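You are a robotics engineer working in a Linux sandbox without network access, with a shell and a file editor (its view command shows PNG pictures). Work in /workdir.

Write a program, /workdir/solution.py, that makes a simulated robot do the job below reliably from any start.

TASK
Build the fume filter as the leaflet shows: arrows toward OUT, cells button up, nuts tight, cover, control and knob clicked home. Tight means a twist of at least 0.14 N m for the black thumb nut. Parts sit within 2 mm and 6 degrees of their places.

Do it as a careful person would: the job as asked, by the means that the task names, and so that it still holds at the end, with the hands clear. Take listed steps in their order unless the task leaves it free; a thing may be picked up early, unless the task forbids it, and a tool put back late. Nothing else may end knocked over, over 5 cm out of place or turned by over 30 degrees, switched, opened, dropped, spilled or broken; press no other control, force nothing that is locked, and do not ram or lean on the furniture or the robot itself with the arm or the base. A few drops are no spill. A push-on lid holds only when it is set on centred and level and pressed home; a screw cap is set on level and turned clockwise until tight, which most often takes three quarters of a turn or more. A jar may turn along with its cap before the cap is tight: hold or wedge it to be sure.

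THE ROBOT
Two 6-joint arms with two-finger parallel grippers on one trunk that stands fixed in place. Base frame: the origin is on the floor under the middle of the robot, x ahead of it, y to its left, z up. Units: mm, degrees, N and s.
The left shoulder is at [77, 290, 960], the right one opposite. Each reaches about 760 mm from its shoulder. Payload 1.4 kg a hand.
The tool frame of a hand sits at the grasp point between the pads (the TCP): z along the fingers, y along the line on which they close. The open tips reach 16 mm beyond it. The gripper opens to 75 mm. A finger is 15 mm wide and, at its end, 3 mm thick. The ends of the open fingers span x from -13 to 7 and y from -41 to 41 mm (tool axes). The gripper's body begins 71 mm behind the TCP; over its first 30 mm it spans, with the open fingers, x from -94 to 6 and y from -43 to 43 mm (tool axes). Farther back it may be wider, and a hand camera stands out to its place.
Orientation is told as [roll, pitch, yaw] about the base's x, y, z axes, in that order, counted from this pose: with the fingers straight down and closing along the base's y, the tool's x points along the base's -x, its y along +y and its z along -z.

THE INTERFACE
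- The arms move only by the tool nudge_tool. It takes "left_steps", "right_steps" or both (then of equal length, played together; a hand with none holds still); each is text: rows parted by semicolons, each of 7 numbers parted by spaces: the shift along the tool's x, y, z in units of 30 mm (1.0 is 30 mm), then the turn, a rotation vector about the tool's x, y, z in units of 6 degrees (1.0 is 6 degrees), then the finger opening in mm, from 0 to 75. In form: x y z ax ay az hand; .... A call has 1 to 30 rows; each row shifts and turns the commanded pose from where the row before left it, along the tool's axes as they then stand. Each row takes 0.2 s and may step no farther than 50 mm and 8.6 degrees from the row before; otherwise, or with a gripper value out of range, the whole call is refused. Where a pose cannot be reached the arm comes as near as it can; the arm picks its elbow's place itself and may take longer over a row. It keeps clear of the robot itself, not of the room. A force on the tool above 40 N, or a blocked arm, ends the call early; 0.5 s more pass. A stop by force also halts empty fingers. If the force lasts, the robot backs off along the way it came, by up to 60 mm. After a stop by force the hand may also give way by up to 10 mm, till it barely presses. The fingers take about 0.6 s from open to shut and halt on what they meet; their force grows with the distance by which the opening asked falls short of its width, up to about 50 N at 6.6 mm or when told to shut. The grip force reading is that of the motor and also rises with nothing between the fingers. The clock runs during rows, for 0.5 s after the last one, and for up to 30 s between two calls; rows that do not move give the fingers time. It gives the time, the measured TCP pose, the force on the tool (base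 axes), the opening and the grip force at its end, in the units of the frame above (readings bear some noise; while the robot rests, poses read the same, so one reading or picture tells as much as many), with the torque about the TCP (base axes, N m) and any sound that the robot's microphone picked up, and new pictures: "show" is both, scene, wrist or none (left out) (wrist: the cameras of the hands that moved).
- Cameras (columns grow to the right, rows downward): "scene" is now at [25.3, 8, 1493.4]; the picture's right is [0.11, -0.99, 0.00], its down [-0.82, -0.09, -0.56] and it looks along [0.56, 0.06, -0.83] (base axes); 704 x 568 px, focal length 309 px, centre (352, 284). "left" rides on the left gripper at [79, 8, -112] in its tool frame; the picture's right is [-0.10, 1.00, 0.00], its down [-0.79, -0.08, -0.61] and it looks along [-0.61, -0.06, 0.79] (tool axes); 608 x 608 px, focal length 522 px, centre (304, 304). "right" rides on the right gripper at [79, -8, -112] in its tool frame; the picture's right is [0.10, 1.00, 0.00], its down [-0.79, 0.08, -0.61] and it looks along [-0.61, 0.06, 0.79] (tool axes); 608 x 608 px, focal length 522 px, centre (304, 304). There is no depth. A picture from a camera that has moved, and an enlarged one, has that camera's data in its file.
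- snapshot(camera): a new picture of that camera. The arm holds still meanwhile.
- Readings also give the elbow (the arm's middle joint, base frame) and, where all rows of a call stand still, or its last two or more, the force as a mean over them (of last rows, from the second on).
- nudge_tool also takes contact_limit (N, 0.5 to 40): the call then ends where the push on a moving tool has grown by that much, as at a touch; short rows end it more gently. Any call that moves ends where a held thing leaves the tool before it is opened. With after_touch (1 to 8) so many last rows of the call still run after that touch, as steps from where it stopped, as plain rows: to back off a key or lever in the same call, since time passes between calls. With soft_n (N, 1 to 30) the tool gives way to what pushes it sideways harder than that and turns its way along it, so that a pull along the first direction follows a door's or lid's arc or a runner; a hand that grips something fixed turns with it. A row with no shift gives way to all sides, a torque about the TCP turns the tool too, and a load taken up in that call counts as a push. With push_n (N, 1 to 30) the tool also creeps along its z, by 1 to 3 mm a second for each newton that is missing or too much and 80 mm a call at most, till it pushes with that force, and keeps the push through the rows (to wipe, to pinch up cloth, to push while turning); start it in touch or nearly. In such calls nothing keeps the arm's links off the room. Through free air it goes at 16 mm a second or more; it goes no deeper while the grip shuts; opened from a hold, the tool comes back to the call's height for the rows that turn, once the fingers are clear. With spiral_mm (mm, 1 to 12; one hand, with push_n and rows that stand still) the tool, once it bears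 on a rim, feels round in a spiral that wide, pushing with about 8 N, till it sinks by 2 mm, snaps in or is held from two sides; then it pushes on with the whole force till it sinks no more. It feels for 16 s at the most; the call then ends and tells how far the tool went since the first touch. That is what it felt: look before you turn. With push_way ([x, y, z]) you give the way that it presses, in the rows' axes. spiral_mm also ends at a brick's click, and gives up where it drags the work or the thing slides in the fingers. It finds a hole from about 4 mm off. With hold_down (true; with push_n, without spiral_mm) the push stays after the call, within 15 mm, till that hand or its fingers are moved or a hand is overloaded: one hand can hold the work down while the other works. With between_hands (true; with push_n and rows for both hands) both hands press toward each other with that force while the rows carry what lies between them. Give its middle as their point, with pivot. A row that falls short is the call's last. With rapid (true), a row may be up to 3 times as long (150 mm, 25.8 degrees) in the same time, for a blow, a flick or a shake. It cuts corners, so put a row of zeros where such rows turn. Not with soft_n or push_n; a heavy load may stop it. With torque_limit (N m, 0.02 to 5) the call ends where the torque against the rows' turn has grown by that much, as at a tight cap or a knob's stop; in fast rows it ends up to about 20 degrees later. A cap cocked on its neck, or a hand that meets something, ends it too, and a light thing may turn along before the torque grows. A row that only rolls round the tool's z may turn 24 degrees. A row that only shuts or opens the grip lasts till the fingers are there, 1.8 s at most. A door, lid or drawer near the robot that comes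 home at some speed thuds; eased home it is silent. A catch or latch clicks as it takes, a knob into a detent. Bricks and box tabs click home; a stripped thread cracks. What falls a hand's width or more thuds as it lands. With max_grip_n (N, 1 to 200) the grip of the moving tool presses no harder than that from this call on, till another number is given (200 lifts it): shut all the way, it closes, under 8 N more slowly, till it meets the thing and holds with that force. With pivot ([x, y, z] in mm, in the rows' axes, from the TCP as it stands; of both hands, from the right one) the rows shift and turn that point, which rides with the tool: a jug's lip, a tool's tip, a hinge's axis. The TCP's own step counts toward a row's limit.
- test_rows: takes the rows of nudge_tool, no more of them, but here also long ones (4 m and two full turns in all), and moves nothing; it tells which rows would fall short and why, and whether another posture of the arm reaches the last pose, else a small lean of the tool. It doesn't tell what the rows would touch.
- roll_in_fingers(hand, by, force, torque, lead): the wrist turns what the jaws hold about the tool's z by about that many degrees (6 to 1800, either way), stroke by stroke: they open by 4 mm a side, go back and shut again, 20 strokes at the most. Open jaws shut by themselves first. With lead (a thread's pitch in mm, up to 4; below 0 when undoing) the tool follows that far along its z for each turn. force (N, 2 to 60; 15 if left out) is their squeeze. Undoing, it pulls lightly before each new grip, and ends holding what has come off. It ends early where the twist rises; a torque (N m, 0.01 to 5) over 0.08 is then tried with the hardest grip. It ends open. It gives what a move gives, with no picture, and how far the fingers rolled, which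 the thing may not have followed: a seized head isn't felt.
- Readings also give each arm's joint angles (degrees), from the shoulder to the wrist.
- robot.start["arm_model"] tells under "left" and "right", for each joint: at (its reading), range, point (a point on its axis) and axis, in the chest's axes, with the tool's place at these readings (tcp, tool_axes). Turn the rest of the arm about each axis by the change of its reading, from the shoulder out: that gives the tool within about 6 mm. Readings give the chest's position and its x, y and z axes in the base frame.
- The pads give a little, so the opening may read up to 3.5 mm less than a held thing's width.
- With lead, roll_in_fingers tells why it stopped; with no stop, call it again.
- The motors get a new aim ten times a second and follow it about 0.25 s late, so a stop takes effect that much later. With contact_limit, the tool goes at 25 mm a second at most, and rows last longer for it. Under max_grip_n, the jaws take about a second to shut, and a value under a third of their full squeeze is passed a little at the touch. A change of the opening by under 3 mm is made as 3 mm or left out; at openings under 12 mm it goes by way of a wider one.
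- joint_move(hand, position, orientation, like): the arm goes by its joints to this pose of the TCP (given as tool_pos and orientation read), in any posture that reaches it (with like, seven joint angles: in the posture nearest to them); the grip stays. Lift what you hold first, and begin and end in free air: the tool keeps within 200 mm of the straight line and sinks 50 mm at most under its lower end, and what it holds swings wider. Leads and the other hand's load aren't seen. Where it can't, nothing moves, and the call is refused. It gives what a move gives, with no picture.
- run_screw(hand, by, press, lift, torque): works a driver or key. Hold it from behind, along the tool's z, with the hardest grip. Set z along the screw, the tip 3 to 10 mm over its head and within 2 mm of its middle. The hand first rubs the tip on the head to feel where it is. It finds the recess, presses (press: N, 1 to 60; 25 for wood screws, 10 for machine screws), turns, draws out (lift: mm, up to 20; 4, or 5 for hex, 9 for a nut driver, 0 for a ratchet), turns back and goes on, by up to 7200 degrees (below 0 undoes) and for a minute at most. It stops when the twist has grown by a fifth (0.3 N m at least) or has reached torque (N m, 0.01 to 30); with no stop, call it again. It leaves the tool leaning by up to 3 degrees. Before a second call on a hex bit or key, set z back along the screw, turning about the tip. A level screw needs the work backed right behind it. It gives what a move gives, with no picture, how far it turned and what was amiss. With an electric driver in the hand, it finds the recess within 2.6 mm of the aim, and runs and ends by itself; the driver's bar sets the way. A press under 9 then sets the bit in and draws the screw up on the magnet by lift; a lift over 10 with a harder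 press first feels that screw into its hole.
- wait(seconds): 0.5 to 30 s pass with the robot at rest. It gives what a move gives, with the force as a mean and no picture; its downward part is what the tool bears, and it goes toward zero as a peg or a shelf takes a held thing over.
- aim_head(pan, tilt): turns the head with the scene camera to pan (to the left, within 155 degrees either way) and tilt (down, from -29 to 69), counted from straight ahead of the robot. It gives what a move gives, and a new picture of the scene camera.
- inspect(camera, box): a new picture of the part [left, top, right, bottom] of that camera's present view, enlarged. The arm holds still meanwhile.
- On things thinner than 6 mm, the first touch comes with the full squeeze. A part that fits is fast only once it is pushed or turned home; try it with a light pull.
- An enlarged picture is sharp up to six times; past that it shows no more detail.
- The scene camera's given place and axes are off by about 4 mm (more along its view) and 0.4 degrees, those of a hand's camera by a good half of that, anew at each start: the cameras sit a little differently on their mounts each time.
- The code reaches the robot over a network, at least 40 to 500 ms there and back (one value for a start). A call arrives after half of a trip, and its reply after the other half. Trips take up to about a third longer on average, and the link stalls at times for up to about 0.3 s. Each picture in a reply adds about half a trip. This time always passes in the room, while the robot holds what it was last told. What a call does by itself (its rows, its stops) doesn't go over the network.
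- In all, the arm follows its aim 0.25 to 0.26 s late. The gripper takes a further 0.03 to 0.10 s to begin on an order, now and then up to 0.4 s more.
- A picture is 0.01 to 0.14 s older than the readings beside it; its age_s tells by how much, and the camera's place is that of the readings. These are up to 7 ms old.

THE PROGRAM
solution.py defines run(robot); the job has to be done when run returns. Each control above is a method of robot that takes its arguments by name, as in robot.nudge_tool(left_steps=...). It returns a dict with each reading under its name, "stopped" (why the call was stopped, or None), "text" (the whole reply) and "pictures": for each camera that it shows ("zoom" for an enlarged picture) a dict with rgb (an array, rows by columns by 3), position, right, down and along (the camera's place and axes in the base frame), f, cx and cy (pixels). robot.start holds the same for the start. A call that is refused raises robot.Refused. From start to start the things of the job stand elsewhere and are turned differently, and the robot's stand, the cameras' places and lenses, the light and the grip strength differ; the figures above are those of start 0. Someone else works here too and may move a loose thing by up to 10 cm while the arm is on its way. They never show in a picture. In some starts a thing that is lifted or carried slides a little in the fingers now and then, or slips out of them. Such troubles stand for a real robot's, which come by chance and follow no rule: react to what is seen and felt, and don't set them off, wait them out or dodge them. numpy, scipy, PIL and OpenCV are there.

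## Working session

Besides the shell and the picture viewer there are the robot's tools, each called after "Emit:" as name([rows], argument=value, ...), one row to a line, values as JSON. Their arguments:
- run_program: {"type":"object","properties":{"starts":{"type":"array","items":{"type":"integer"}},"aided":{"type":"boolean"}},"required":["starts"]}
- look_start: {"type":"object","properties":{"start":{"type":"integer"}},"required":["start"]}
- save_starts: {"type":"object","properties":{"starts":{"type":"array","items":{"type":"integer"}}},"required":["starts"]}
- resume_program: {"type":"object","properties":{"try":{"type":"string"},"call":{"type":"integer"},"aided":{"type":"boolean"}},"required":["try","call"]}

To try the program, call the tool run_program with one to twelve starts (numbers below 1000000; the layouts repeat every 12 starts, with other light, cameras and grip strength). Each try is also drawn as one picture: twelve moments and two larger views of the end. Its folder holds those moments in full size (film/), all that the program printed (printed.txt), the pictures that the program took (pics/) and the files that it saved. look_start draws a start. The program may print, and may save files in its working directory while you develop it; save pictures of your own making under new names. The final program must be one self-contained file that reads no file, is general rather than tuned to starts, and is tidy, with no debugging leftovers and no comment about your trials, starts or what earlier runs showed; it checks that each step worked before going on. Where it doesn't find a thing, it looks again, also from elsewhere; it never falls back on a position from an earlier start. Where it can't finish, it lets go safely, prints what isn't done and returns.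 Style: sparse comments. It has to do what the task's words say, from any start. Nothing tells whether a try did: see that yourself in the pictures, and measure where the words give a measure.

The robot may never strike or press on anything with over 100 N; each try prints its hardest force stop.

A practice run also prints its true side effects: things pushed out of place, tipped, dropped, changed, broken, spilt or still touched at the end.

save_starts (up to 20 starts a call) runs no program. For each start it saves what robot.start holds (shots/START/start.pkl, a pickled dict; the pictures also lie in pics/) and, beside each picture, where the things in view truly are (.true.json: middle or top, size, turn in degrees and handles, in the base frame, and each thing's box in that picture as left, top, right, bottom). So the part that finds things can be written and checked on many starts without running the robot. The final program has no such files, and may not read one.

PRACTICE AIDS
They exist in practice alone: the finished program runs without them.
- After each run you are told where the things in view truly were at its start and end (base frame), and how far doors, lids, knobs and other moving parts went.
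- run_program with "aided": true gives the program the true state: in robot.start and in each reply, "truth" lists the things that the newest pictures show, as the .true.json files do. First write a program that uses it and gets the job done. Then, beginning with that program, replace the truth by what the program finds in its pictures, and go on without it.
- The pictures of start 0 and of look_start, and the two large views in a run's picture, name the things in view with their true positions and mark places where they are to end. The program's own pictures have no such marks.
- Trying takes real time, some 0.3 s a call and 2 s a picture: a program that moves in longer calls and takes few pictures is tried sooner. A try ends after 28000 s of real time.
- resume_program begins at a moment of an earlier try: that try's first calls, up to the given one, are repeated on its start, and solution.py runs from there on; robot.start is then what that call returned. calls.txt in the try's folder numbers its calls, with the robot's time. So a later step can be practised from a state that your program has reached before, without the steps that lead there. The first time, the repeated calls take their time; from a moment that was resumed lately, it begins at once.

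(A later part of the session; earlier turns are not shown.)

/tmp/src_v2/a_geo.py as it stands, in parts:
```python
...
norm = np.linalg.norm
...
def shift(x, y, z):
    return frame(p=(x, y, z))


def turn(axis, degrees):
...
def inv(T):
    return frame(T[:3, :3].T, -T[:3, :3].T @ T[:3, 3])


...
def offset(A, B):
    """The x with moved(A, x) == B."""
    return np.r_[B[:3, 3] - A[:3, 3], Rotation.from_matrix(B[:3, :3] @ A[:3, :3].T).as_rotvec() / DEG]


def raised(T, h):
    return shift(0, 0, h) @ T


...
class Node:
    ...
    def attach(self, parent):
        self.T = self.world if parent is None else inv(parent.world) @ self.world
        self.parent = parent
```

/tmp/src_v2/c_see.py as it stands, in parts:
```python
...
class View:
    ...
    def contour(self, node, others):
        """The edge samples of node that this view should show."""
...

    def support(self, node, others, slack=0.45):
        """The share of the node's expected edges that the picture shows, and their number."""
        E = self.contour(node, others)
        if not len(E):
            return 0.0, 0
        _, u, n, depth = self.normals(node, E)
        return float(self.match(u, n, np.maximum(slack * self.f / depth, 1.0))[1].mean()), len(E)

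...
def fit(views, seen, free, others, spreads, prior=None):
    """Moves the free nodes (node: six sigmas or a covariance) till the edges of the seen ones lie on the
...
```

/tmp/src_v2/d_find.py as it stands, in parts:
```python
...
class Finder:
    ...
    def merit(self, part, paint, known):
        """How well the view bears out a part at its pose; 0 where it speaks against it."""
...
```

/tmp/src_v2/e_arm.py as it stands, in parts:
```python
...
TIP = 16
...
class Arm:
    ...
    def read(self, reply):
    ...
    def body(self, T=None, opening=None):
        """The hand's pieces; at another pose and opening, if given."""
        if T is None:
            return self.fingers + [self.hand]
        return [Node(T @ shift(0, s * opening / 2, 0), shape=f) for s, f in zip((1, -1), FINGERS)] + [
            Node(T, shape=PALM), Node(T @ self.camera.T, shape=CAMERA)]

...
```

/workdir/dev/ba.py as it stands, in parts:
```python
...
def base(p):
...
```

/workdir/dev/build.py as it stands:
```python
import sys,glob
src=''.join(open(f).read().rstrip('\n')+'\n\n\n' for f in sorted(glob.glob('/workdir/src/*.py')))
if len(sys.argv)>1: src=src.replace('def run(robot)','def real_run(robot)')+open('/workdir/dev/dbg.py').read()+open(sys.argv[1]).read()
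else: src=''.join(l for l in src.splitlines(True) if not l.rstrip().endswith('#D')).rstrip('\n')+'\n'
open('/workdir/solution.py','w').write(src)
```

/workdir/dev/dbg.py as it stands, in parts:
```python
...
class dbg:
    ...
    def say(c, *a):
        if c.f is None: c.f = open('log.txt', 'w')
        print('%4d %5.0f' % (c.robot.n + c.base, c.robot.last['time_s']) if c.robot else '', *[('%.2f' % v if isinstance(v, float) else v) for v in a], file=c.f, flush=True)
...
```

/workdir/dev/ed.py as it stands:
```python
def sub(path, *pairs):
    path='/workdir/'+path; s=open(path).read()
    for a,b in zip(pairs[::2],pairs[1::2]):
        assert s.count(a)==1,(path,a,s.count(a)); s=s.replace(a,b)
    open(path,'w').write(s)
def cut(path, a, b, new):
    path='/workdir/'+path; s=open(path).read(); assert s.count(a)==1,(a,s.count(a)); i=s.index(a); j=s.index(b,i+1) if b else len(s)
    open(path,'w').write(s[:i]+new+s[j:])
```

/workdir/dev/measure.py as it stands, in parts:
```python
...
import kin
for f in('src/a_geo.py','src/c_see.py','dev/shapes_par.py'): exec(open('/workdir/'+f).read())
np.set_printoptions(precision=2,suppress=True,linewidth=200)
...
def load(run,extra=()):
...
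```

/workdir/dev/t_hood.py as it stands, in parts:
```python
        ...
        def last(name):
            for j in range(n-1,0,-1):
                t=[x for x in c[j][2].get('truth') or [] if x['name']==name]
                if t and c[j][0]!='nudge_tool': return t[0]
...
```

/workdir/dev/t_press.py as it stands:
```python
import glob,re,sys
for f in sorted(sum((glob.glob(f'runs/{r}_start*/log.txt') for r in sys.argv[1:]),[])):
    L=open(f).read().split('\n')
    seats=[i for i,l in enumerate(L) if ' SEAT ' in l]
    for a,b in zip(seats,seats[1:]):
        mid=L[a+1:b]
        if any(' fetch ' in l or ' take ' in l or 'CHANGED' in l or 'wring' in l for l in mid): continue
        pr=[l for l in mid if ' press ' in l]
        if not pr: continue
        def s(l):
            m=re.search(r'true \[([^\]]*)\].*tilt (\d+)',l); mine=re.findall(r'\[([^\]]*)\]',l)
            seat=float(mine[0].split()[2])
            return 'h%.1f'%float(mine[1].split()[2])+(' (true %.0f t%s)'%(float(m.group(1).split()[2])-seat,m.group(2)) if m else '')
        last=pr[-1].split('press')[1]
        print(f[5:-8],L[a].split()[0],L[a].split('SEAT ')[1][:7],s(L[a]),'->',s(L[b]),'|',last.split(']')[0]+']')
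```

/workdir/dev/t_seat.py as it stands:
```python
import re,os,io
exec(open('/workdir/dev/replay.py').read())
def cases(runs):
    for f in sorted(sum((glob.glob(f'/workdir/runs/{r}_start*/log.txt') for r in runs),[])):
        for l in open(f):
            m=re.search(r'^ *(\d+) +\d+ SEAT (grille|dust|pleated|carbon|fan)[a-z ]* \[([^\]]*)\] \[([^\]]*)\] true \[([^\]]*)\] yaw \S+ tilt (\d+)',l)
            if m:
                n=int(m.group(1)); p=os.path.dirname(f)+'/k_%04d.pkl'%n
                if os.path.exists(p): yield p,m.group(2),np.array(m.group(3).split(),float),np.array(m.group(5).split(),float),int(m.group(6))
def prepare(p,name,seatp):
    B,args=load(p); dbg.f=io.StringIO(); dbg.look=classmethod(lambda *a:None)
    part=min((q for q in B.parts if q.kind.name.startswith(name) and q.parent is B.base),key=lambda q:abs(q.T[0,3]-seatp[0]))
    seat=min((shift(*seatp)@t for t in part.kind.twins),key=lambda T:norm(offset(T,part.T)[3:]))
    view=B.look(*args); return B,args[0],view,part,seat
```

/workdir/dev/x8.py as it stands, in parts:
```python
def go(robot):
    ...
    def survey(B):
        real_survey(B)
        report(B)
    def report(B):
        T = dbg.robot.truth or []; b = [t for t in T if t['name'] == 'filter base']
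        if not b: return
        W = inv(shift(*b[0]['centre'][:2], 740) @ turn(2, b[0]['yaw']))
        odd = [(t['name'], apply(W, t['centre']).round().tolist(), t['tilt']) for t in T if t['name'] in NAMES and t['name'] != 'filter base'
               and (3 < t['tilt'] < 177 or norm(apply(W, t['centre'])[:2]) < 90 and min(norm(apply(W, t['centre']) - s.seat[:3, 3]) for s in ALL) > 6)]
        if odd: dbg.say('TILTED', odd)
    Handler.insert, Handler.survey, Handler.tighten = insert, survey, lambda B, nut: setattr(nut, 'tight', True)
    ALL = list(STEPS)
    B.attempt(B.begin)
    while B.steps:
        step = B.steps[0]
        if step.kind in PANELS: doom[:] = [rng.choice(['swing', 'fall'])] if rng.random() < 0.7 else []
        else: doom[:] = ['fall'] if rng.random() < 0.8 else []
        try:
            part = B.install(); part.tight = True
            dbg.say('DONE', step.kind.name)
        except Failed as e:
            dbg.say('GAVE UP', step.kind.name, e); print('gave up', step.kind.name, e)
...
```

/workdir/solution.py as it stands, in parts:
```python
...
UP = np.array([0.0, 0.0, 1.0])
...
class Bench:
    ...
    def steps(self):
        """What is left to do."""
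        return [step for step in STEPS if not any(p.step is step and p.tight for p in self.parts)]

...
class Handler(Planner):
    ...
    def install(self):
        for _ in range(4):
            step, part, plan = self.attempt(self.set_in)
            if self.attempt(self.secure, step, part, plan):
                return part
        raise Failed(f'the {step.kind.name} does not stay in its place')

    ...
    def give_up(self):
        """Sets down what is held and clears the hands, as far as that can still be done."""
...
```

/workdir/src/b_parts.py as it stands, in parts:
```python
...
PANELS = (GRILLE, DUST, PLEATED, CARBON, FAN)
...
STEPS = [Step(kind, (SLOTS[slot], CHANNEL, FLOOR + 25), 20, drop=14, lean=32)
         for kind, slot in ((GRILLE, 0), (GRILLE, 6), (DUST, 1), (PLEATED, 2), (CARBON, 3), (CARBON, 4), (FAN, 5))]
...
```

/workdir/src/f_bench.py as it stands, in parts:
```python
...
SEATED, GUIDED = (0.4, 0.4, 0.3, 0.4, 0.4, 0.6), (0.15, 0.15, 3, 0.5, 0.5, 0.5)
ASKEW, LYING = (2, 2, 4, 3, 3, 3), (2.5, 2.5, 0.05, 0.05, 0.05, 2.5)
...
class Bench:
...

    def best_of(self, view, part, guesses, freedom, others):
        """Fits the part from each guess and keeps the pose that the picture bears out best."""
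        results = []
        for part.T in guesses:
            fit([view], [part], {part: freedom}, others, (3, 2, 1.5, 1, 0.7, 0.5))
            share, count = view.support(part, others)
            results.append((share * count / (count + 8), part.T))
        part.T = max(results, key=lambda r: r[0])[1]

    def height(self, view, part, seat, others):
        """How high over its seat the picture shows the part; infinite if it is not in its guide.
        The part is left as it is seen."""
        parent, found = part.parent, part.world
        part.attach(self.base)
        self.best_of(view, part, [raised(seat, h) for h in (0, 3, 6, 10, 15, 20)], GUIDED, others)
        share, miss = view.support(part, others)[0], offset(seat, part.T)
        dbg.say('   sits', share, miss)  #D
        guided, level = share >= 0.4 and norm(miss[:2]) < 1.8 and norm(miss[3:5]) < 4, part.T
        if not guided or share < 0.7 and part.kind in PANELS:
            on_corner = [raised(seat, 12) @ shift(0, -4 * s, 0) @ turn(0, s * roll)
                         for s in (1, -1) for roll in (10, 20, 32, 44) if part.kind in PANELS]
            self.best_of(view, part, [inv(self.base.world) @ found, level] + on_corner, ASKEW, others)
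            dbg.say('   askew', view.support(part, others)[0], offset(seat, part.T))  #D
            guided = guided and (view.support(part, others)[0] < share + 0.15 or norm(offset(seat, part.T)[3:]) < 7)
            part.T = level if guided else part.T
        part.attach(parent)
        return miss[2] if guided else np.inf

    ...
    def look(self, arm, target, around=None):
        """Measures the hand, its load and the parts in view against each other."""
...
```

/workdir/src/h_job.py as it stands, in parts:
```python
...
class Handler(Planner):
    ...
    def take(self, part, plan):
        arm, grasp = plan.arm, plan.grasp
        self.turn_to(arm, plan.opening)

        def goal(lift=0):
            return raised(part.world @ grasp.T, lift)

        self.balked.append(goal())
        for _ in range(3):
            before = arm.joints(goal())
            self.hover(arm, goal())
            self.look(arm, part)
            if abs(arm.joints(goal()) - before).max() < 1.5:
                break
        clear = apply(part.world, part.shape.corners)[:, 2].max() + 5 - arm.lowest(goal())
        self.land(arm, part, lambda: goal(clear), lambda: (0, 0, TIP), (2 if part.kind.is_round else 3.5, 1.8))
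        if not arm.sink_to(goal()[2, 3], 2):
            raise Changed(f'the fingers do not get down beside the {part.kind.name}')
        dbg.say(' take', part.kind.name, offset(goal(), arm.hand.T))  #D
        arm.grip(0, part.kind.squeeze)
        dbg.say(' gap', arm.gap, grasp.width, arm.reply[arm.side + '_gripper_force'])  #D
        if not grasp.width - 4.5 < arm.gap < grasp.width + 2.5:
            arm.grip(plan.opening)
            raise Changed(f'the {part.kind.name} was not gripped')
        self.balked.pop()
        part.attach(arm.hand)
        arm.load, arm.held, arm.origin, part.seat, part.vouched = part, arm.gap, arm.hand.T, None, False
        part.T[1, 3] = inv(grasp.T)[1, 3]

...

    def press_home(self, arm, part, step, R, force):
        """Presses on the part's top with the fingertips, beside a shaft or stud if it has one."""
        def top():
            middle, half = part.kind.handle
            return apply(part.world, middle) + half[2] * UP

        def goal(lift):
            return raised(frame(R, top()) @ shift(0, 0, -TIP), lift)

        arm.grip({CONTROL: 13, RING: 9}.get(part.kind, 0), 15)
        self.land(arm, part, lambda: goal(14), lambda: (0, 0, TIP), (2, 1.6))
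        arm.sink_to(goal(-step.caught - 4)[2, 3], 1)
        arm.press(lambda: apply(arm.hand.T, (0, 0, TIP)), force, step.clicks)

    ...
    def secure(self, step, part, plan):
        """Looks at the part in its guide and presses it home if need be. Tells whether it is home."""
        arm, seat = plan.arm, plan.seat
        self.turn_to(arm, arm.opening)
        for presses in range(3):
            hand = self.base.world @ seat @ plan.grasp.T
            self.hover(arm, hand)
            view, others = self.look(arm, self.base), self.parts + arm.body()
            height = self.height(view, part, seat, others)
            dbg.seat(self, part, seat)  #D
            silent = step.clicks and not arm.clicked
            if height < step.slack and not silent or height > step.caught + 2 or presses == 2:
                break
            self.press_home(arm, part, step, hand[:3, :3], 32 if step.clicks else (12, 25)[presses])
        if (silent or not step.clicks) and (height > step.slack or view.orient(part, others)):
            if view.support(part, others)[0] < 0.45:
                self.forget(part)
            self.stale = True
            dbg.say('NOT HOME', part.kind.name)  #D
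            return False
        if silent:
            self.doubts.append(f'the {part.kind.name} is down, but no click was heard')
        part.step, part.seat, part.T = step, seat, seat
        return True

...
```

```bash
cd /workdir; cp -r src dev/src_v2b; cat > /tmp/p.py <<'E'
exec(open('/workdir/dev/ed.py').read())
sub('src/c_see.py',
'''    def support(self, node, others, slack=0.45):
        """The share of the node's expected edges that the picture shows, and their number."""
        E = self.contour(node, others)
''','''    def support(self, node, others, slack=0.45, along=None):
        """The share of the node's expected edges that the picture shows, and their number.
        along: only the edges that run along this axis of the node."""
        E = self.contour(node, others)
        E = E if along is None else E[abs(E[:, 3 + along]) > 0.7]
''')
sub('src/f_bench.py',
'''        guided, level = share >= 0.4 and norm(miss[:2]) < 1.8 and norm(miss[3:5]) < 4, part.T
        if not guided or share < 0.7 and part.kind in PANELS:
            on_corner = [raised(seat, 12) @ shift(0, -4 * s, 0) @ turn(0, s * roll)
                         for s in (1, -1) for roll in (10, 20, 32, 44) if part.kind in PANELS]
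            self.best_of(view, part, [inv(self.base.world) @ found, level] + on_corner, ASKEW, others)
            dbg.say('   askew', view.support(part, others)[0], offset(seat, part.T))  #D
            guided = guided and (view.support(part, others)[0] < share + 0.15 or norm(offset(seat, part.T)[3:]) < 7)
            part.T = level if guided else part.T
''','''        guided, guesses = share >= 0.4 and miss[2] > -4 and norm(miss[:2]) < 1.8 and norm(miss[3:5]) < 4, [part.T]
        if part.kind in PANELS:  # seen edge on, only the short edges tell whether it stands on a corner
            ends, count = view.support(part, others, along=0)
            dbg.say('   ends', ends, count)  #D
            guided = guided and (ends > 0.47 or count < 6)
            guesses += [raised(seat, 10) @ shift(0, -2 * s, 0) @ turn(0, s * roll)
                        for s in (1, -1) for roll in (10, 20, 32, 44)]
        if not guided:
            self.best_of(view, part, [inv(self.base.world) @ found] + guesses, ASKEW, others)
            dbg.say('   askew', view.support(part, others)[0], offset(seat, part.T))  #D
''')
sub('src/h_job.py',
'grasp.width - 4.5 < arm.gap','grasp.width - 2.8 < arm.gap',
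'''    def press_home(self, arm, part, step, R, force):
        """Presses on the part's top with the fingertips, beside a shaft or stud if it has one."""
''','''    def press_home(self, arm, part, step, R):
        """Presses on the part's top with the fingertips, beside a shaft or stud if it has one.
        Only what clicks is pressed hard, as a soft arm that slips off comes down with a blow."""
''',
'''(0, 0, TIP)), force, step.clicks)''','''(0, 0, TIP)), 32 if step.clicks else 8, step.clicks)''',
'''        for presses in range(3):
''','''        for spare in range(2 if step.clicks else 1, -1, -1):
''',
'''or height > step.caught + 2 or presses == 2:''','''or height > step.caught + 2 or not spare:''',
'''hand[:3, :3], 32 if step.clicks else (12, 25)[presses])''','''hand[:3, :3])''',
'''            if view.support(part, others)[0] < 0.45:
''','''            if view.support(part, others)[0] < 0.45 or part.T[2, 3] < seat[2, 3] - 4:
''')
E
python /tmp/p.py; diff -r dev/src_v2b src | grep -c '^[<>]'
cat > /tmp/a.py <<'E'
exec(open('/workdir/dev/t_seat.py').read())
# in-hand looks before release
for f in sorted(sum((glob.glob(f'/workdir/runs/{r}_start*/log.txt') for r in sys.argv[1:]),[])):
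    L=open(f).read().split('\n')
    for i,l in enumerate(L):
        if '    seen ' not in l: continue
        n=int(l.split()[0]); p=os.path.dirname(f)+'/k_%04d.pkl'%(n-1)
        if not os.path.exists(p): continue
        B,args=load(p); arm,part=args[:2]
        if part.kind not in PANELS: continue
        dbg.f=io.StringIO(); dbg.look=classmethod(lambda *a:None)
        view=B.look(*args); rel=inv(B.base.world)@part.world
        seat=min((s.seat@t for s in STEPS if s.kind is part.kind for t in part.kind.twins),key=lambda T:norm(offset(T,rel)))
        dbg.f=io.StringIO(); h=B.height(view,part,seat,B.parts+arm.body())
        print(p[14:-4],part.kind.name[:4],offset(seat,rel).round().astype(int),'h %.1f'%h,' '.join(x[10:].strip()[:12] for x in dbg.f.getvalue().split('\n')),flush=True)
E
(python /tmp/a.py 052 045 > /tmp/o1.txt &  python /tmp/a.py 046 053 049 > /tmp/o2.txt; wait); cat /tmp/o1.txt /tmp/o2.txt | wc -l; cat /tmp/o1.txt /tmp/o2.txt | awk '{for(i=1;i<=NF;i++) if($i=="ends") print $(i+1),$0}' | sort -n | head -20 | cut -c1-170
```

```text
39
87
0.28 052_start168/k_0311 gril [ 0  6 18  0  0  0] h inf sits 0.70 [  ends 0.28 11 askew 0.84 [ 
0.36 052_start168/k_0253 gril [  0  -2  19 -10   0  -1] h inf sits 0.74 [  ends 0.36 14 askew 0.82 [ 
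0.52 046_start146/k_0231 gril [ 0  0  1 -1  0  0] h 0.5 sits 0.73 [  ends 0.52 8 
0.52 046_start152/k_0167 gril [ 0 -1  0  0  0  0] h 1.3 sits 0.78 [- ends 0.52 11 
0.52 053_start185/k_0780 gril [0 1 2 1 1 0] h 1.1 sits 0.67 [  ends 0.52 14 
0.53 052_start171/k_0717 fan [ 1 -1  8  1  0  0] h 7.7 sits 0.74 [  ends 0.53 23 
0.54 052_start171/k_0235 gril [ 0  1  1 -3  0  0] h 3.1 sits 0.81 [  ends 0.54 10 
0.54 053_start180/k_0770 carb [ 0 -2  1  0  0  0] h -0.1 sits 0.82 [  ends 0.54 13 
0.58 052_start176/k_0680 fan [ 0 -2 13  0  0  0] h 12.0 sits 0.77 [- ends 0.58 23 
0.59 046_start146/k_0195 gril [ 0 -1  1 -1  0  0] h 1.0 sits 0.77 [  ends 0.59 10 
0.59 052_start168/k_0180 gril [ 0  0  1 -2  0  0] h 1.1 sits 0.79 [  ends 0.59 10 
0.59 053_start184/k_1232 fan [ 0  0 13  0  0  0] h 12.8 sits 0.85 [  ends 0.59 24 
0.60 052_start173/k_0832 fan [ 0 -1 13  0  0  0] h 12.3 sits 0.80 [  ends 0.60 23 
0.61 052_start177/k_0603 fan [ 1 -2 13 -1  1  0] h 11.4 sits 0.76 [  ends 0.61 23 
0.62 052_start168/k_0703 fan [ 0  0  7  1 -1  0] h 7.5 sits 0.80 [- ends 0.62 23 
0.64 052_start176/k_0429 plea [ 0 -1 12  0  0  0] h 11.4 sits 0.81 [  ends 0.64 29 
0.65 052_start170/k_0839 fan [ 0 -1 10 -1  0  0] h 9.4 sits 0.84 [- ends 0.65 23 
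0.67 053_start185/k_0367 gril [ 0 -1 11 -1  0  0] h 10.6 sits 0.77 [  ends 0.67 10 
0.68 045_start132/k_0259 gril [0 0 0 0 0 0] h -0.1 sits 0.78 [- ends 0.68 11 
0.68 045_start133/k_0162 gril [ 0 -1  3  1  0  0] h 0.7 sits 0.79 [  ends 0.68 10 
```

```bash
cd /workdir; cat > /tmp/p.py <<'E'
exec(open('/workdir/dev/ed.py').read())
s=open('src/f_bench.py').read()
a=s.index('        parent, found = part.parent, part.world\n'); b=s.index('        part.attach(parent)\n        return miss[2]')
new='''        def merit():  # of a panel that is seen edge on, mainly the short edges tell whether it stands on a corner
            return view.support(part, others)[0] + view.support(part, others, along=0)[0]

        parent, found = part.parent, inv(self.base.world) @ part.world
        part.attach(self.base)
        self.best_of(view, part, [raised(seat, h) for h in (0, 3, 6, 10, 15, 20)], GUIDED, others)
        share, miss, level, to_beat = view.support(part, others)[0], offset(seat, part.T), part.T, merit() + 0.25
        dbg.say('   sits', share, miss, to_beat - 0.25)  #D
        guided = share >= 0.4 and miss[2] > -4 and norm(miss[:2]) < 1.8 and norm(miss[3:5]) < 4
        if not guided or part.kind in PANELS:
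            on_corner = [raised(seat, 10) @ shift(0, -2 * s, 0) @ turn(0, s * roll)
                         for s in (1, -1) for roll in (10, 20, 32, 44) if part.kind in PANELS]
            self.best_of(view, part, [found, level] + on_corner, ASKEW, others)
            dbg.say('   askew', merit(), offset(seat, part.T), 'gain', merit() - to_beat + 0.25)  #D
            guided = guided and (merit() < to_beat or norm(offset(seat, part.T)[3:]) < 7)
            part.T = level if guided else part.T
'''
open('src/f_bench.py','w').write(s[:a]+new+s[b:])
E
python /tmp/p.py; sed -n '/def height/,/return miss/p' src/f_bench.py
sed -i "s/' '.join(x\[10:\].strip()\[:12\] for x in dbg.f.getvalue().split('\\\\n'))/dbg.f.getvalue().split('askew')[-1].strip()/" /tmp/a.py; tail -1 /tmp/a.py
cat > /tmp/a2.py <<'E'
exec(open('/workdir/dev/t_seat.py').read())
for p,name,seatp,true,tilt in cases(sys.argv[1:]):
    try: B,arm,view,part,seat=prepare(p,name,seatp)
    except Exception as e: print('skip',p,repr(e)[:60]); continue
    dbg.f=io.StringIO(); h=B.height(view,part,seat,B.parts+arm.body())
    print(p[14:-4],name[:4],'true h%.0f t%d'%(true[2]-31,tilt),'h %.1f'%h,dbg.f.getvalue().split('askew')[-1].strip(),flush=True)
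E
(python /tmp/a.py 052 045 > /tmp/o1.txt &  python /tmp/a.py 046 053 049 > /tmp/o2.txt; wait); (python /tmp/a2.py 052 045 > /tmp/o3.txt &  python /tmp/a2.py 046 053 049 > /tmp/o4.txt; wait)
echo inhand; cat /tmp/o1.txt /tmp/o2.txt | awk '{print $NF,$0}' | sort -nr | head -8 | cut -c1-150
echo seated; cat /tmp/o3.txt /tmp/o4.txt | grep "h-\?[01] t\(0\|1\|90\|89\|180\) " | tee /tmp/o5.txt | awk '{print $NF,$0}' | sort -nr | head -8 | cut -c1-150; wc -l < /tmp/o5.txt; grep -c inf /tmp/o5.txt
echo askew; cat /tmp/o3.txt /tmp/o4.txt | grep -v "h-\?[01] t\(0\|1\|90\|89\|180\) " | cut -c1-150
```

```text
    def height(self, view, part, seat, others):
        """How high over its seat the picture shows the part; infinite if it is not in its guide.
        The part is left as it is seen."""
        def merit():  # of a panel that is seen edge on, mainly the short edges tell whether it stands on a corner
            return view.support(part, others)[0] + view.support(part, others, along=0)[0]

        parent, found = part.parent, inv(self.base.world) @ part.world
        part.attach(self.base)
        self.best_of(view, part, [raised(seat, h) for h in (0, 3, 6, 10, 15, 20)], GUIDED, others)
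        share, miss, level, to_beat = view.support(part, others)[0], offset(seat, part.T), part.T, merit() + 0.25
        dbg.say('   sits', share, miss, to_beat - 0.25)  #D
        guided = share >= 0.4 and miss[2] > -4 and norm(miss[:2]) < 1.8 and norm(miss[3:5]) < 4
        if not guided or part.kind in PANELS:
            on_corner = [raised(seat, 10) @ shift(0, -2 * s, 0) @ turn(0, s * roll)
                         for s in (1, -1) for roll in (10, 20, 32, 44) if part.kind in PANELS]
            self.best_of(view, part, [found, level] + on_corner, ASKEW, others)
            dbg.say('   askew', merit(), offset(seat, part.T), 'gain', merit() - to_beat + 0.25)  #D
            guided = guided and (merit() < to_beat or norm(offset(seat, part.T)[3:]) < 7)
            part.T = level if guided else part.T
        part.attach(parent)
        return miss[2] if guided else np.inf
        print(p[14:-4],part.kind.name[:4],offset(seat,rel).round().astype(int),'h %.1f'%h,dbg.f.getvalue().split('askew')[-1].strip(),flush=True)
inhand
0.70 052_start168/k_0311 gril [ 0  6 18  0  0  0] h inf 1.68 [  0.3   1.   12.2 -22.2   0.4  -0.7] gain 0.70
0.49 052_start168/k_0253 gril [  0  -2  19 -10   0  -1] h inf 1.60 [  0.6  -0.4  16.5 -11.9  -0.5  -0.7] gain 0.49
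0.20 052_start171/k_0235 gril [ 0  1  1 -3  0  0] h 3.1 1.56 [ 0.2 -1.1  1.7 -2.9  0.2 -0.4] gain 0.20
0.20 052_start168/k_0180 gril [ 0  0  1 -2  0  0] h 1.1 1.58 [ 0.6 -1.3  4.2 36.4 -0.2 -0.9] gain 0.20
0.16 046_start146/k_0195 gril [ 0 -1  1 -1  0  0] h 1.0 1.52 [ 0.6 -2.1  2.  -1.8 -0.  -0.8] gain 0.16
0.14 052_start171/k_0519 carb [ 0 -1  8  1  0  0] h 7.1 1.72 [-0.2 -1.9  8.3  1.1  0.  -0.3] gain 0.14
0.14 045_start137/k_0284 gril [ 1  0  0 -1 -1 -1] h 0.6 1.62 [ 0.4 -1.7  1.5 -2.  -0.7 -0.3] gain 0.14
0.13 046_start152/k_0167 gril [ 0 -1  0  0  0  0] h 1.3 1.43 [-0.4 -2.4  2.4  0.2 -0.2  0.2] gain 0.13
seated
0.18 052_start168/k_0368 gril true h0 t0 h 0.4 1.64 [-0.1 -2.1  1.5 -1.3  0.1 -0.6] gain 0.18
0.10 045_start132/k_0266 gril true h0 t0 h -0.0 1.73 [-0.4 -2.9  2.  -1.6 -0.1 -0.9] gain 0.10
0.07 052_start177/k_0555 carb true h0 t0 h -0.2 1.89 [-0.3 -4.1  2.4 -0.5  0.2  0.2] gain 0.07
0.05 052_start170/k_0846 fan true h0 t0 h -0.2 1.44 [ 0.2 -1.   0.5 -0.1  0.1 -0. ] gain 0.05
0.05 046_start147/k_0289 gril true h0 t0 h 0.5 1.73 [-0.  -2.2  2.3 -1.6 -0.2 -0.2] gain 0.05
0.04 052_start177/k_0474 carb true h0 t0 h 0.5 1.66 [ 0.  -1.8  1.9 -0.8  0.2 -0. ] gain 0.04
0.04 052_start176/k_0600 carb true h0 t0 h -0.3 1.86 [ 0.1 -2.7  1.9 -0.9  0.2 -0.2] gain 0.04
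0.04 052_start173/k_0422 gril true h0 t0 h -0.0 1.74 [ 0.3 -2.1  1.6 -1.1 -0.  -0.3] gain 0.04
148
0
askew
045_start143/k_0563 fan true h9 t55 h inf 1.36 [-0.7 -5.8  9.4 47.8  0.8  1.1] gain 0.48
045_start143/k_0585 fan true h9 t53 h inf 1.46 [  0.4  -3.9  10.  -41.1  -1.2   1.3] gain 0.93
045_start143/k_0614 fan true h10 t42 h inf 1.13 [  0.9   1.3  11.2 -47.   -2.5   3.2] gain 0.46
052_start171/k_0322 gril true h-23 t92 h inf 0.62 [-1.7 -4.2  7.6 32.1  2.   1.8] gain 0.10
046_start148/k_0292 plea true h7 t5 h 10.7 1.73 [ 0.3  0.2  8.  -5.   0.3 -0.1] gain 0.32
053_start180/k_0195 gril true h9 t30 h inf 1.28 [  0.4   0.1   9.8 -30.3  -0.6  -0.2] gain 0.42
053_start180/k_0486 plea true h9 t33 h inf 1.29 [  2.8  -0.5   8.4 -36.    2.2  -6.8] gain 0.64
053_start180/k_0570 carb true h9 t32 h inf 0.89 [ -1.1   1.5  11.4 -44.1   6.1  -3.9] gain 0.43
053_start180/k_0816 carb true h9 t31 h inf 1.45 [ -2.    0.8   9.4 -30.5  -1.1   4.5] gain 0.83
053_start180/k_0947 fan true h9 t33 h inf 1.68 [  0.    0.5  12.3 -48.2   0.1  -0.3] gain 0.87
053_start184/k_0167 gril true h9 t30 h 3.0 1.13 [ 0.3 -6.7  9.  11.4 -0.6 -0.3] gain 0.24
053_start184/k_0211 gril true h10 t42 h inf 0.70 [  0.7   0.6  14.1 -24.8   4.1  -0.6] gain 0.37
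053_start184/k_0683 gril true h9 t35 h inf 1.40 [-2.3 -0.5  9.4 35.3 -0.8 -1.7] gain 0.56
053_start184/k_0952 fan true h9 t34 h inf 1.48 [ -1.3 -11.6  23.7  43.6  -2.1   0.3] gain 0.69
053_start185/k_0206 gril true h9 t32 h inf 1.01 [ -2.3  -0.3  12.3 -31.    3.6  -3.5] gain 0.50
053_start185/k_0566 gril true h9 t57 h inf 1.17 [ -0.6  -0.6  10.2 -34.   -1.9   2.9] gain 0.71
053_start185/k_0598 gril true h9 t59 h inf 1.32 [ -0.6  -2.8  17.  -23.3  -3.1   1.1] gain 0.75
053_start185/k_0623 gril true h9 t60 h 17.8 0.92 [-0.3 -4.3 19.8 -3.5 -2.6  1.6] gain 0.40
053_start185/k_0923 gril true h10 t141 h inf 1.39 [-2.5 -3.1  9.2 45.7 -0.6  4.7] gain 1.02
053_start185/k_1110 plea true h19 t7 h inf 1.36 [ 2.2 -1.  19.2  1.5 -5.8 -4.5] gain 0.34
053_start185/k_1266 carb true h9 t37 h inf 1.39 [ -0.1   2.    9.9 -52.1   0.1  -0.1] gain 0.71
053_start185/k_1281 carb true h9 t34 h inf 1.30 [-0.2 -0.2  9.5 32.6  0.3 -0.4] gain 0.53
053_start185/k_1307 carb true h8 t59 h inf 0.87 [-4.1 -5.3  9.7 44.9 -1.7  2.4] gain 0.31
053_start189/k_0322 plea true h9 t30 h inf 1.21 [ -0.3   1.    9.1 -30.1   0.2  -0.5] gain 0.50
053_start189/k_0408 carb true h16 t17 h 3.7 0.69 [  0.6   5.5   4.1 -25.    0.5  -2. ] gain 0.18
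```

```bash
cd /workdir; cp src/f_bench.py /tmp/f_bench_a.py; cat > /tmp/p.py <<'E'
exec(open('/workdir/dev/ed.py').read())
sub('src/f_bench.py',
'''    def best_of(self, view, part, guesses, freedom, others):
        """Fits the part from each guess and keeps the pose that the picture bears out best."""
        results = []
        for part.T in guesses:
            fit([view], [part], {part: freedom}, others, (3, 2, 1.5, 1, 0.7, 0.5))
            share, count = view.support(part, others)
            results.append((share * count / (count + 8), part.T))
        part.T = max(results, key=lambda r: r[0])[1]
''','''    def best_of(self, view, part, guesses, freedom, others, bonus=lambda: 0):
        """Fits the part from each guess and keeps the pose that the picture bears out best. Returns its score."""
        results = []
        for part.T in guesses:
            fit([view], [part], {part: freedom}, others, (3, 2, 1.5, 1, 0.7, 0.5))
            share, count = view.support(part, others)
            results.append((share * count / (count + 8) + bonus(), part.T))
        score, part.T = max(results, key=lambda r: r[0])
        return score
''')
s=open('src/f_bench.py').read()
a=s.index('        def merit():  # of a panel'); b=s.index('        part.attach(parent)\n        return miss[2]')
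new='''        def ends():  # of a panel that is seen edge on, mainly the short edges tell whether it stands on a corner
            return view.support(part, others, along=0)[0] if part.kind in PANELS else 0

        parent, found = part.parent, inv(self.base.world) @ part.world
        part.attach(self.base)
        score = self.best_of(view, part, [raised(seat, h) for h in (0, 3, 6, 10, 15, 20)], GUIDED, others, ends)
        share, miss, level = view.support(part, others)[0], offset(seat, part.T), part.T
        dbg.say('   sits', share, miss, score)  #D
        guided = share >= 0.4 and miss[2] > -4 and norm(miss[:2]) < 1.8 and norm(miss[3:5]) < 4
        if not guided or part.kind in PANELS:
            on_corner = [raised(seat, 10) @ shift(0, -2 * s, 0) @ turn(0, s * roll)
                         for s in (1, -1) for roll in (10, 20, 32, 44) if part.kind in PANELS]
            gain = self.best_of(view, part, [found, level] + on_corner, ASKEW, others, ends) - score
            dbg.say('   askew', offset(seat, part.T), 'gain', gain)  #D
            guided = guided and (gain < 0.25 or norm(offset(seat, part.T)[3:]) < 7)
            part.T = level if guided else part.T
'''
open('src/f_bench.py','w').write(s[:a]+new+s[b:])
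E
python /tmp/p.py
(python /tmp/a.py 052 045 > /tmp/o1.txt &  python /tmp/a.py 046 053 049 > /tmp/o2.txt; wait); (python /tmp/a2.py 052 045 > /tmp/o3.txt &  python /tmp/a2.py 046 053 049 > /tmp/o4.txt; wait)
echo inhand; cat /tmp/o1.txt /tmp/o2.txt | awk '{print $NF,$0}' | sort -nr | head -8 | cut -c1-150
echo seated; cat /tmp/o3.txt /tmp/o4.txt | grep "h-\?[01] t\(0\|1\|90\|89\|180\) " | tee /tmp/o5.txt | awk '{print $NF,$0}' | sort -nr | head -6 | cut -c1-150; wc -l < /tmp/o5.txt; grep -c inf /tmp/o5.txt
echo askew; cat /tmp/o3.txt /tmp/o4.txt | grep -v "h-\?[01] t\(0\|1\|90\|89\|180\) " | cut -c1-150
```

```text
inhand
0.70 052_start168/k_0311 gril [ 0  6 18  0  0  0] h inf [  0.3   1.   12.2 -22.2   0.4  -0.7] gain 0.70
0.49 052_start168/k_0253 gril [  0  -2  19 -10   0  -1] h inf [  0.6  -0.4  16.5 -11.9  -0.5  -0.7] gain 0.49
0.25 053_start185/k_0780 gril [0 1 2 1 1 0] h 1.1 [  0.4  -1.3   9.  -48.2   1.1   0.8] gain 0.25
0.21 052_start171/k_0235 gril [ 0  1  1 -3  0  0] h 3.2 [ 0.2 -1.   1.7 -2.9  0.2 -0.4] gain 0.21
0.19 052_start168/k_0180 gril [ 0  0  1 -2  0  0] h 1.0 [ 0.6 -1.3  4.2 36.4 -0.2 -0.9] gain 0.19
0.15 045_start133/k_0162 gril [ 0 -1  3  1  0  0] h 0.7 [ 0.3 -0.8  3.7 37.6 -0.1 -0.9] gain 0.15
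0.13 052_start171/k_0519 carb [ 0 -1  8  1  0  0] h 7.1 [-0.2 -1.9  8.3  1.1  0.  -0.3] gain 0.13
0.13 045_start137/k_0284 gril [ 1  0  0 -1 -1 -1] h 0.6 [ 0.4 -1.7  1.5 -2.  -0.7 -0.3] gain 0.13
seated
0.08 052_start177/k_0555 carb true h0 t0 h -0.2 [-0.3 -4.1  2.4 -0.5  0.2  0.2] gain 0.08
0.06 052_start168/k_0368 gril true h0 t0 h -0.2 [-0.1 -2.1  1.5 -1.3  0.1 -0.6] gain 0.06
0.05 052_start171/k_0414 gril true h0 t180 h -0.3 [-0.1 -3.1  2.3 -1.5 -0.3 -0. ] gain 0.05
0.05 046_start150/k_0554 carb true h0 t0 h -0.2 [-0.3 -2.   1.5 -1.   0.2  0.1] gain 0.05
0.05 045_start143/k_0676 fan true h0 t90 h 0.8 [ 0.1 -1.5  2.5 -2.9 -0.8  0.4] gain 0.05
0.05 045_start132/k_0266 gril true h0 t0 h -0.3 [-0.4 -2.9  2.  -1.6 -0.1 -0.9] gain 0.05
148
0
askew
045_start143/k_0563 fan true h9 t55 h inf [ -2.   -4.9  10.1 -39.5   0.9   4.2] gain 0.45
045_start143/k_0585 fan true h9 t53 h inf [  0.4  -3.9  10.  -41.1  -1.2   1.3] gain 0.80
045_start143/k_0614 fan true h10 t42 h inf [-0.1 -5.2 12.2 35.7  2.5  4.4] gain 0.37
052_start171/k_0322 gril true h-23 t92 h inf [ 0.6 -2.2 22.4 -5.3 -2.9 -2.5] gain 0.51
046_start148/k_0292 plea true h7 t5 h 10.7 [ 0.3  0.2  8.  -5.   0.3 -0.1] gain 0.31
053_start180/k_0195 gril true h9 t30 h inf [  0.4   0.1   9.8 -30.3  -0.6  -0.2] gain 0.42
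053_start180/k_0486 plea true h9 t33 h inf [  2.8  -0.5   8.4 -36.    2.2  -6.8] gain 0.64
053_start180/k_0570 carb true h9 t32 h inf [  0.2   1.8   8.1 -32.    1.1  -2.7] gain 0.40
053_start180/k_0816 carb true h9 t31 h inf [ -2.1   1.2   9.  -29.6  -0.9   4.9] gain 0.80
053_start180/k_0947 fan true h9 t33 h inf [  0.    0.5  12.3 -48.2   0.1  -0.3] gain 0.82
053_start184/k_0167 gril true h9 t30 h inf [ 0.2 -3.8 10.2 28.2 -0.5 -0.5] gain 0.41
053_start184/k_0211 gril true h10 t42 h inf [  0.7   0.6  14.1 -24.8   4.1  -0.6] gain 0.34
053_start184/k_0683 gril true h9 t35 h inf [-2.3 -0.5  9.4 35.3 -0.8 -1.7] gain 0.54
053_start184/k_0952 fan true h9 t34 h inf [ -1.3 -11.6  23.7  43.6  -2.1   0.3] gain 0.66
053_start185/k_0206 gril true h9 t32 h inf [ -2.    0.3  14.  -45.5   3.5  -3.5] gain 0.61
053_start185/k_0566 gril true h9 t57 h inf [ -0.6  -0.6  10.2 -34.   -1.9   2.9] gain 0.65
053_start185/k_0598 gril true h9 t59 h inf [ -0.9  -6.4  23.3 -19.2  -3.3   1. ] gain 0.75
053_start185/k_0623 gril true h9 t60 h inf [ -0.3  -3.   17.5 -22.6  -2.1   1.4] gain 0.79
053_start185/k_0923 gril true h10 t141 h inf [-2.5 -3.1  9.2 45.7 -0.6  4.7] gain 1.00
053_start185/k_1110 plea true h19 t7 h inf [ 2.2 -1.  19.2  1.5 -5.8 -4.5] gain 0.33
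053_start185/k_1266 carb true h9 t37 h inf [ -0.1   2.    9.9 -52.1   0.1  -0.1] gain 0.43
053_start185/k_1281 carb true h9 t34 h inf [-0.3 -0.8  9.2 30.1  0.5 -0.4] gain 0.58
053_start185/k_1307 carb true h8 t59 h inf [-4.1 -5.3  9.7 44.9 -1.7  2.4] gain 0.28
053_start189/k_0322 plea true h9 t30 h inf [  1.2   1.    9.  -29.2  -1.   -4. ] gain 0.51
053_start189/k_0408 carb true h16 t17 h inf [ 1.2  0.4 10.2 16.9 -1.9 -2.7] gain 0.18
```

```bash
cd /workdir; cat > /tmp/p.py <<'E'
exec(open('/workdir/dev/ed.py').read())
sub('src/f_bench.py','        if not guided or part.kind in PANELS:\n','        if not guided or part.kind in PANELS and parent is self.base:\n')
E
python /tmp/p.py
for f in runs/0{36,37,38,39,40,41,42,43,45,46,49,52,53}_start*/log.txt; do grep -n "left the tool" $f | grep -v CHANGED | while IFS=: read ln rest; do echo "== ${f:5:-8} $(echo $rest | cut -c1-14) $(head -$ln $f | grep -E ' (fetch|stage|aside) ' | tail -1 | cut -c1-50) | since take: $(head -$ln $f | tac | awk '/ take /{exit} /settle/{n++} /lined/{l=1} END{print n+0, l+0}') | $(tail -n +$ln $f | grep -m1 -E 'refound|look around' | cut -c12-100)"; done; done
```

```text
== 036_start2 535 846 > nudg  526   831 fetch fan [ 469.4 -154.7  754.9] right  | since take: 0 0 |   refound fan [ 473.3 -154.6  754.9] [0. 0. 1.] 1.1929985 (array([ 473.5, -154.2,  754.9]
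== 036_start4 277 483 > nudg  265   461 fetch pleated filter [492.7 443.7 757.2 | since take: 0 0 |   refound pleated filter [462.2 477.9 744.2] [-1. -0. -0.] 1.173312 (array([462.1, 478. ,
== 036_start4 370 651 > nudg  359   629 fetch pleated filter [438.7 432.8 757.2 | since take: 0 0 |   refound pleated filter [441.3 429.9 757.2] [ 0. -0.  1.] 1.1621773 (array([441.2, 429.8
== 036_start4 496 859 > nudg  484   838 stage fan [673.  249.6 757.2] left 5.79 | since take: 0 0 |   refound fan [676.1 210.8 742.2] [-1.  0. -0.] 1.1191522 (array([676.2, 211.2, 742.2]), 
== 037_start7 937 1488 > nud  921  1461 stage cell [508.  173.8 747. ] left 6.3 | since take: 0 0 |   refound cell [506.6 177.  747. ] [-1. -0. -0.] 0.9926307 (array([506.8, 177.8, 747. ]),
== 041_start101 107 209 > nudg   88   173 aside damper ring [ 499.7 -139.3  750.  | since take: 0 0 |   refound damper ring [ 500.1 -184.6  750. ] [-0.  0.  1.] 1.49 (array([ 500.1, -184.5,  
== 041_start101 356 710 > nudg  338   676 fetch carbon cartridge [559.4 245.6 771 | since take: 0 0 |   refound carbon cartridge [554.2 245.5 771. ] [0. 0. 1.] 1.27 (array([554.3, 245.5, 771.
== 043_start121 592 987 > nudg  579   965 fetch carbon cartridge [496.6 256.1 764 | since take: 0 0 |   refound carbon cartridge [496.6 255.1 764.7] [ 0. -0.  1.] 1.36 (array([496.6, 255. , 7
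== 049_start159 1094 1765 > nu 1062  1710 fetch damper ring [ 424.2 -260.3  739.2 | since take: 4 0 | look around damper ring
== 052_start171 316 582 > nudg  286   520 fetch grille [423.9 338.6 760.6] left 1 | since take: 3 0 |   refound grille [ 371.8 -146.7  740.6] [-1.  0.  0.] 1.15 (array([ 370.8, -145.8,  743.9
== 052_start177 340 566 > nudg  328   545 fetch pleated filter [570.2 379.3 766.8 | since take: 0 0 |   refound pleated filter [568.9 380.  766.8] [ 0. -0.  1.] 1.18 (array([568.8, 380.1, 766
== 053_start185 2365 4015 > nu 2353  3996 fetch fan [436.4 370.6 766.5] left 1.86 | since take: 0 0 |   refound fan [430.8 367.8 766.5] [-0.  0.  1.] 1.24 (array([430.7, 367.9, 766.5]), array
== 053_start185 2390 4053 > nu 2373  4021 fetch fan [430.7 367.9 766.5] left 1.89 | since take: 0 0 |   refound fan [425.8 364.8 766.5] [-0.  0.  1.] 1.24 (array([425.8, 365. , 766.5]), array
```

```bash
cd /workdir; python - <<'E'
s=open('dev/x8.py').read()
a=s.index('    while B.steps:')
s=s[:a]+'''    while B.steps and B.steps[0].kind in PANELS and robot.last['time_s'] < 2200:
        step = B.steps[0]
        doom[:] = [rng.choice(['swing', 'fall'])] if rng.random() < 0.6 else []
        try:
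            B.install(); dbg.say('DONE', step.kind.name)
        except Failed as e:
            dbg.say('GAVE UP', step.kind.name, e); print('gave up', step.kind.name, e)
            B.give_up(); report(B); break
    else: B.survey()
'''
open('dev/x9.py','w').write(s)
E
python dev/build.py dev/x9.py && python -c "import ast;ast.parse(open('solution.py').read())"
```

```text
(no output)
```

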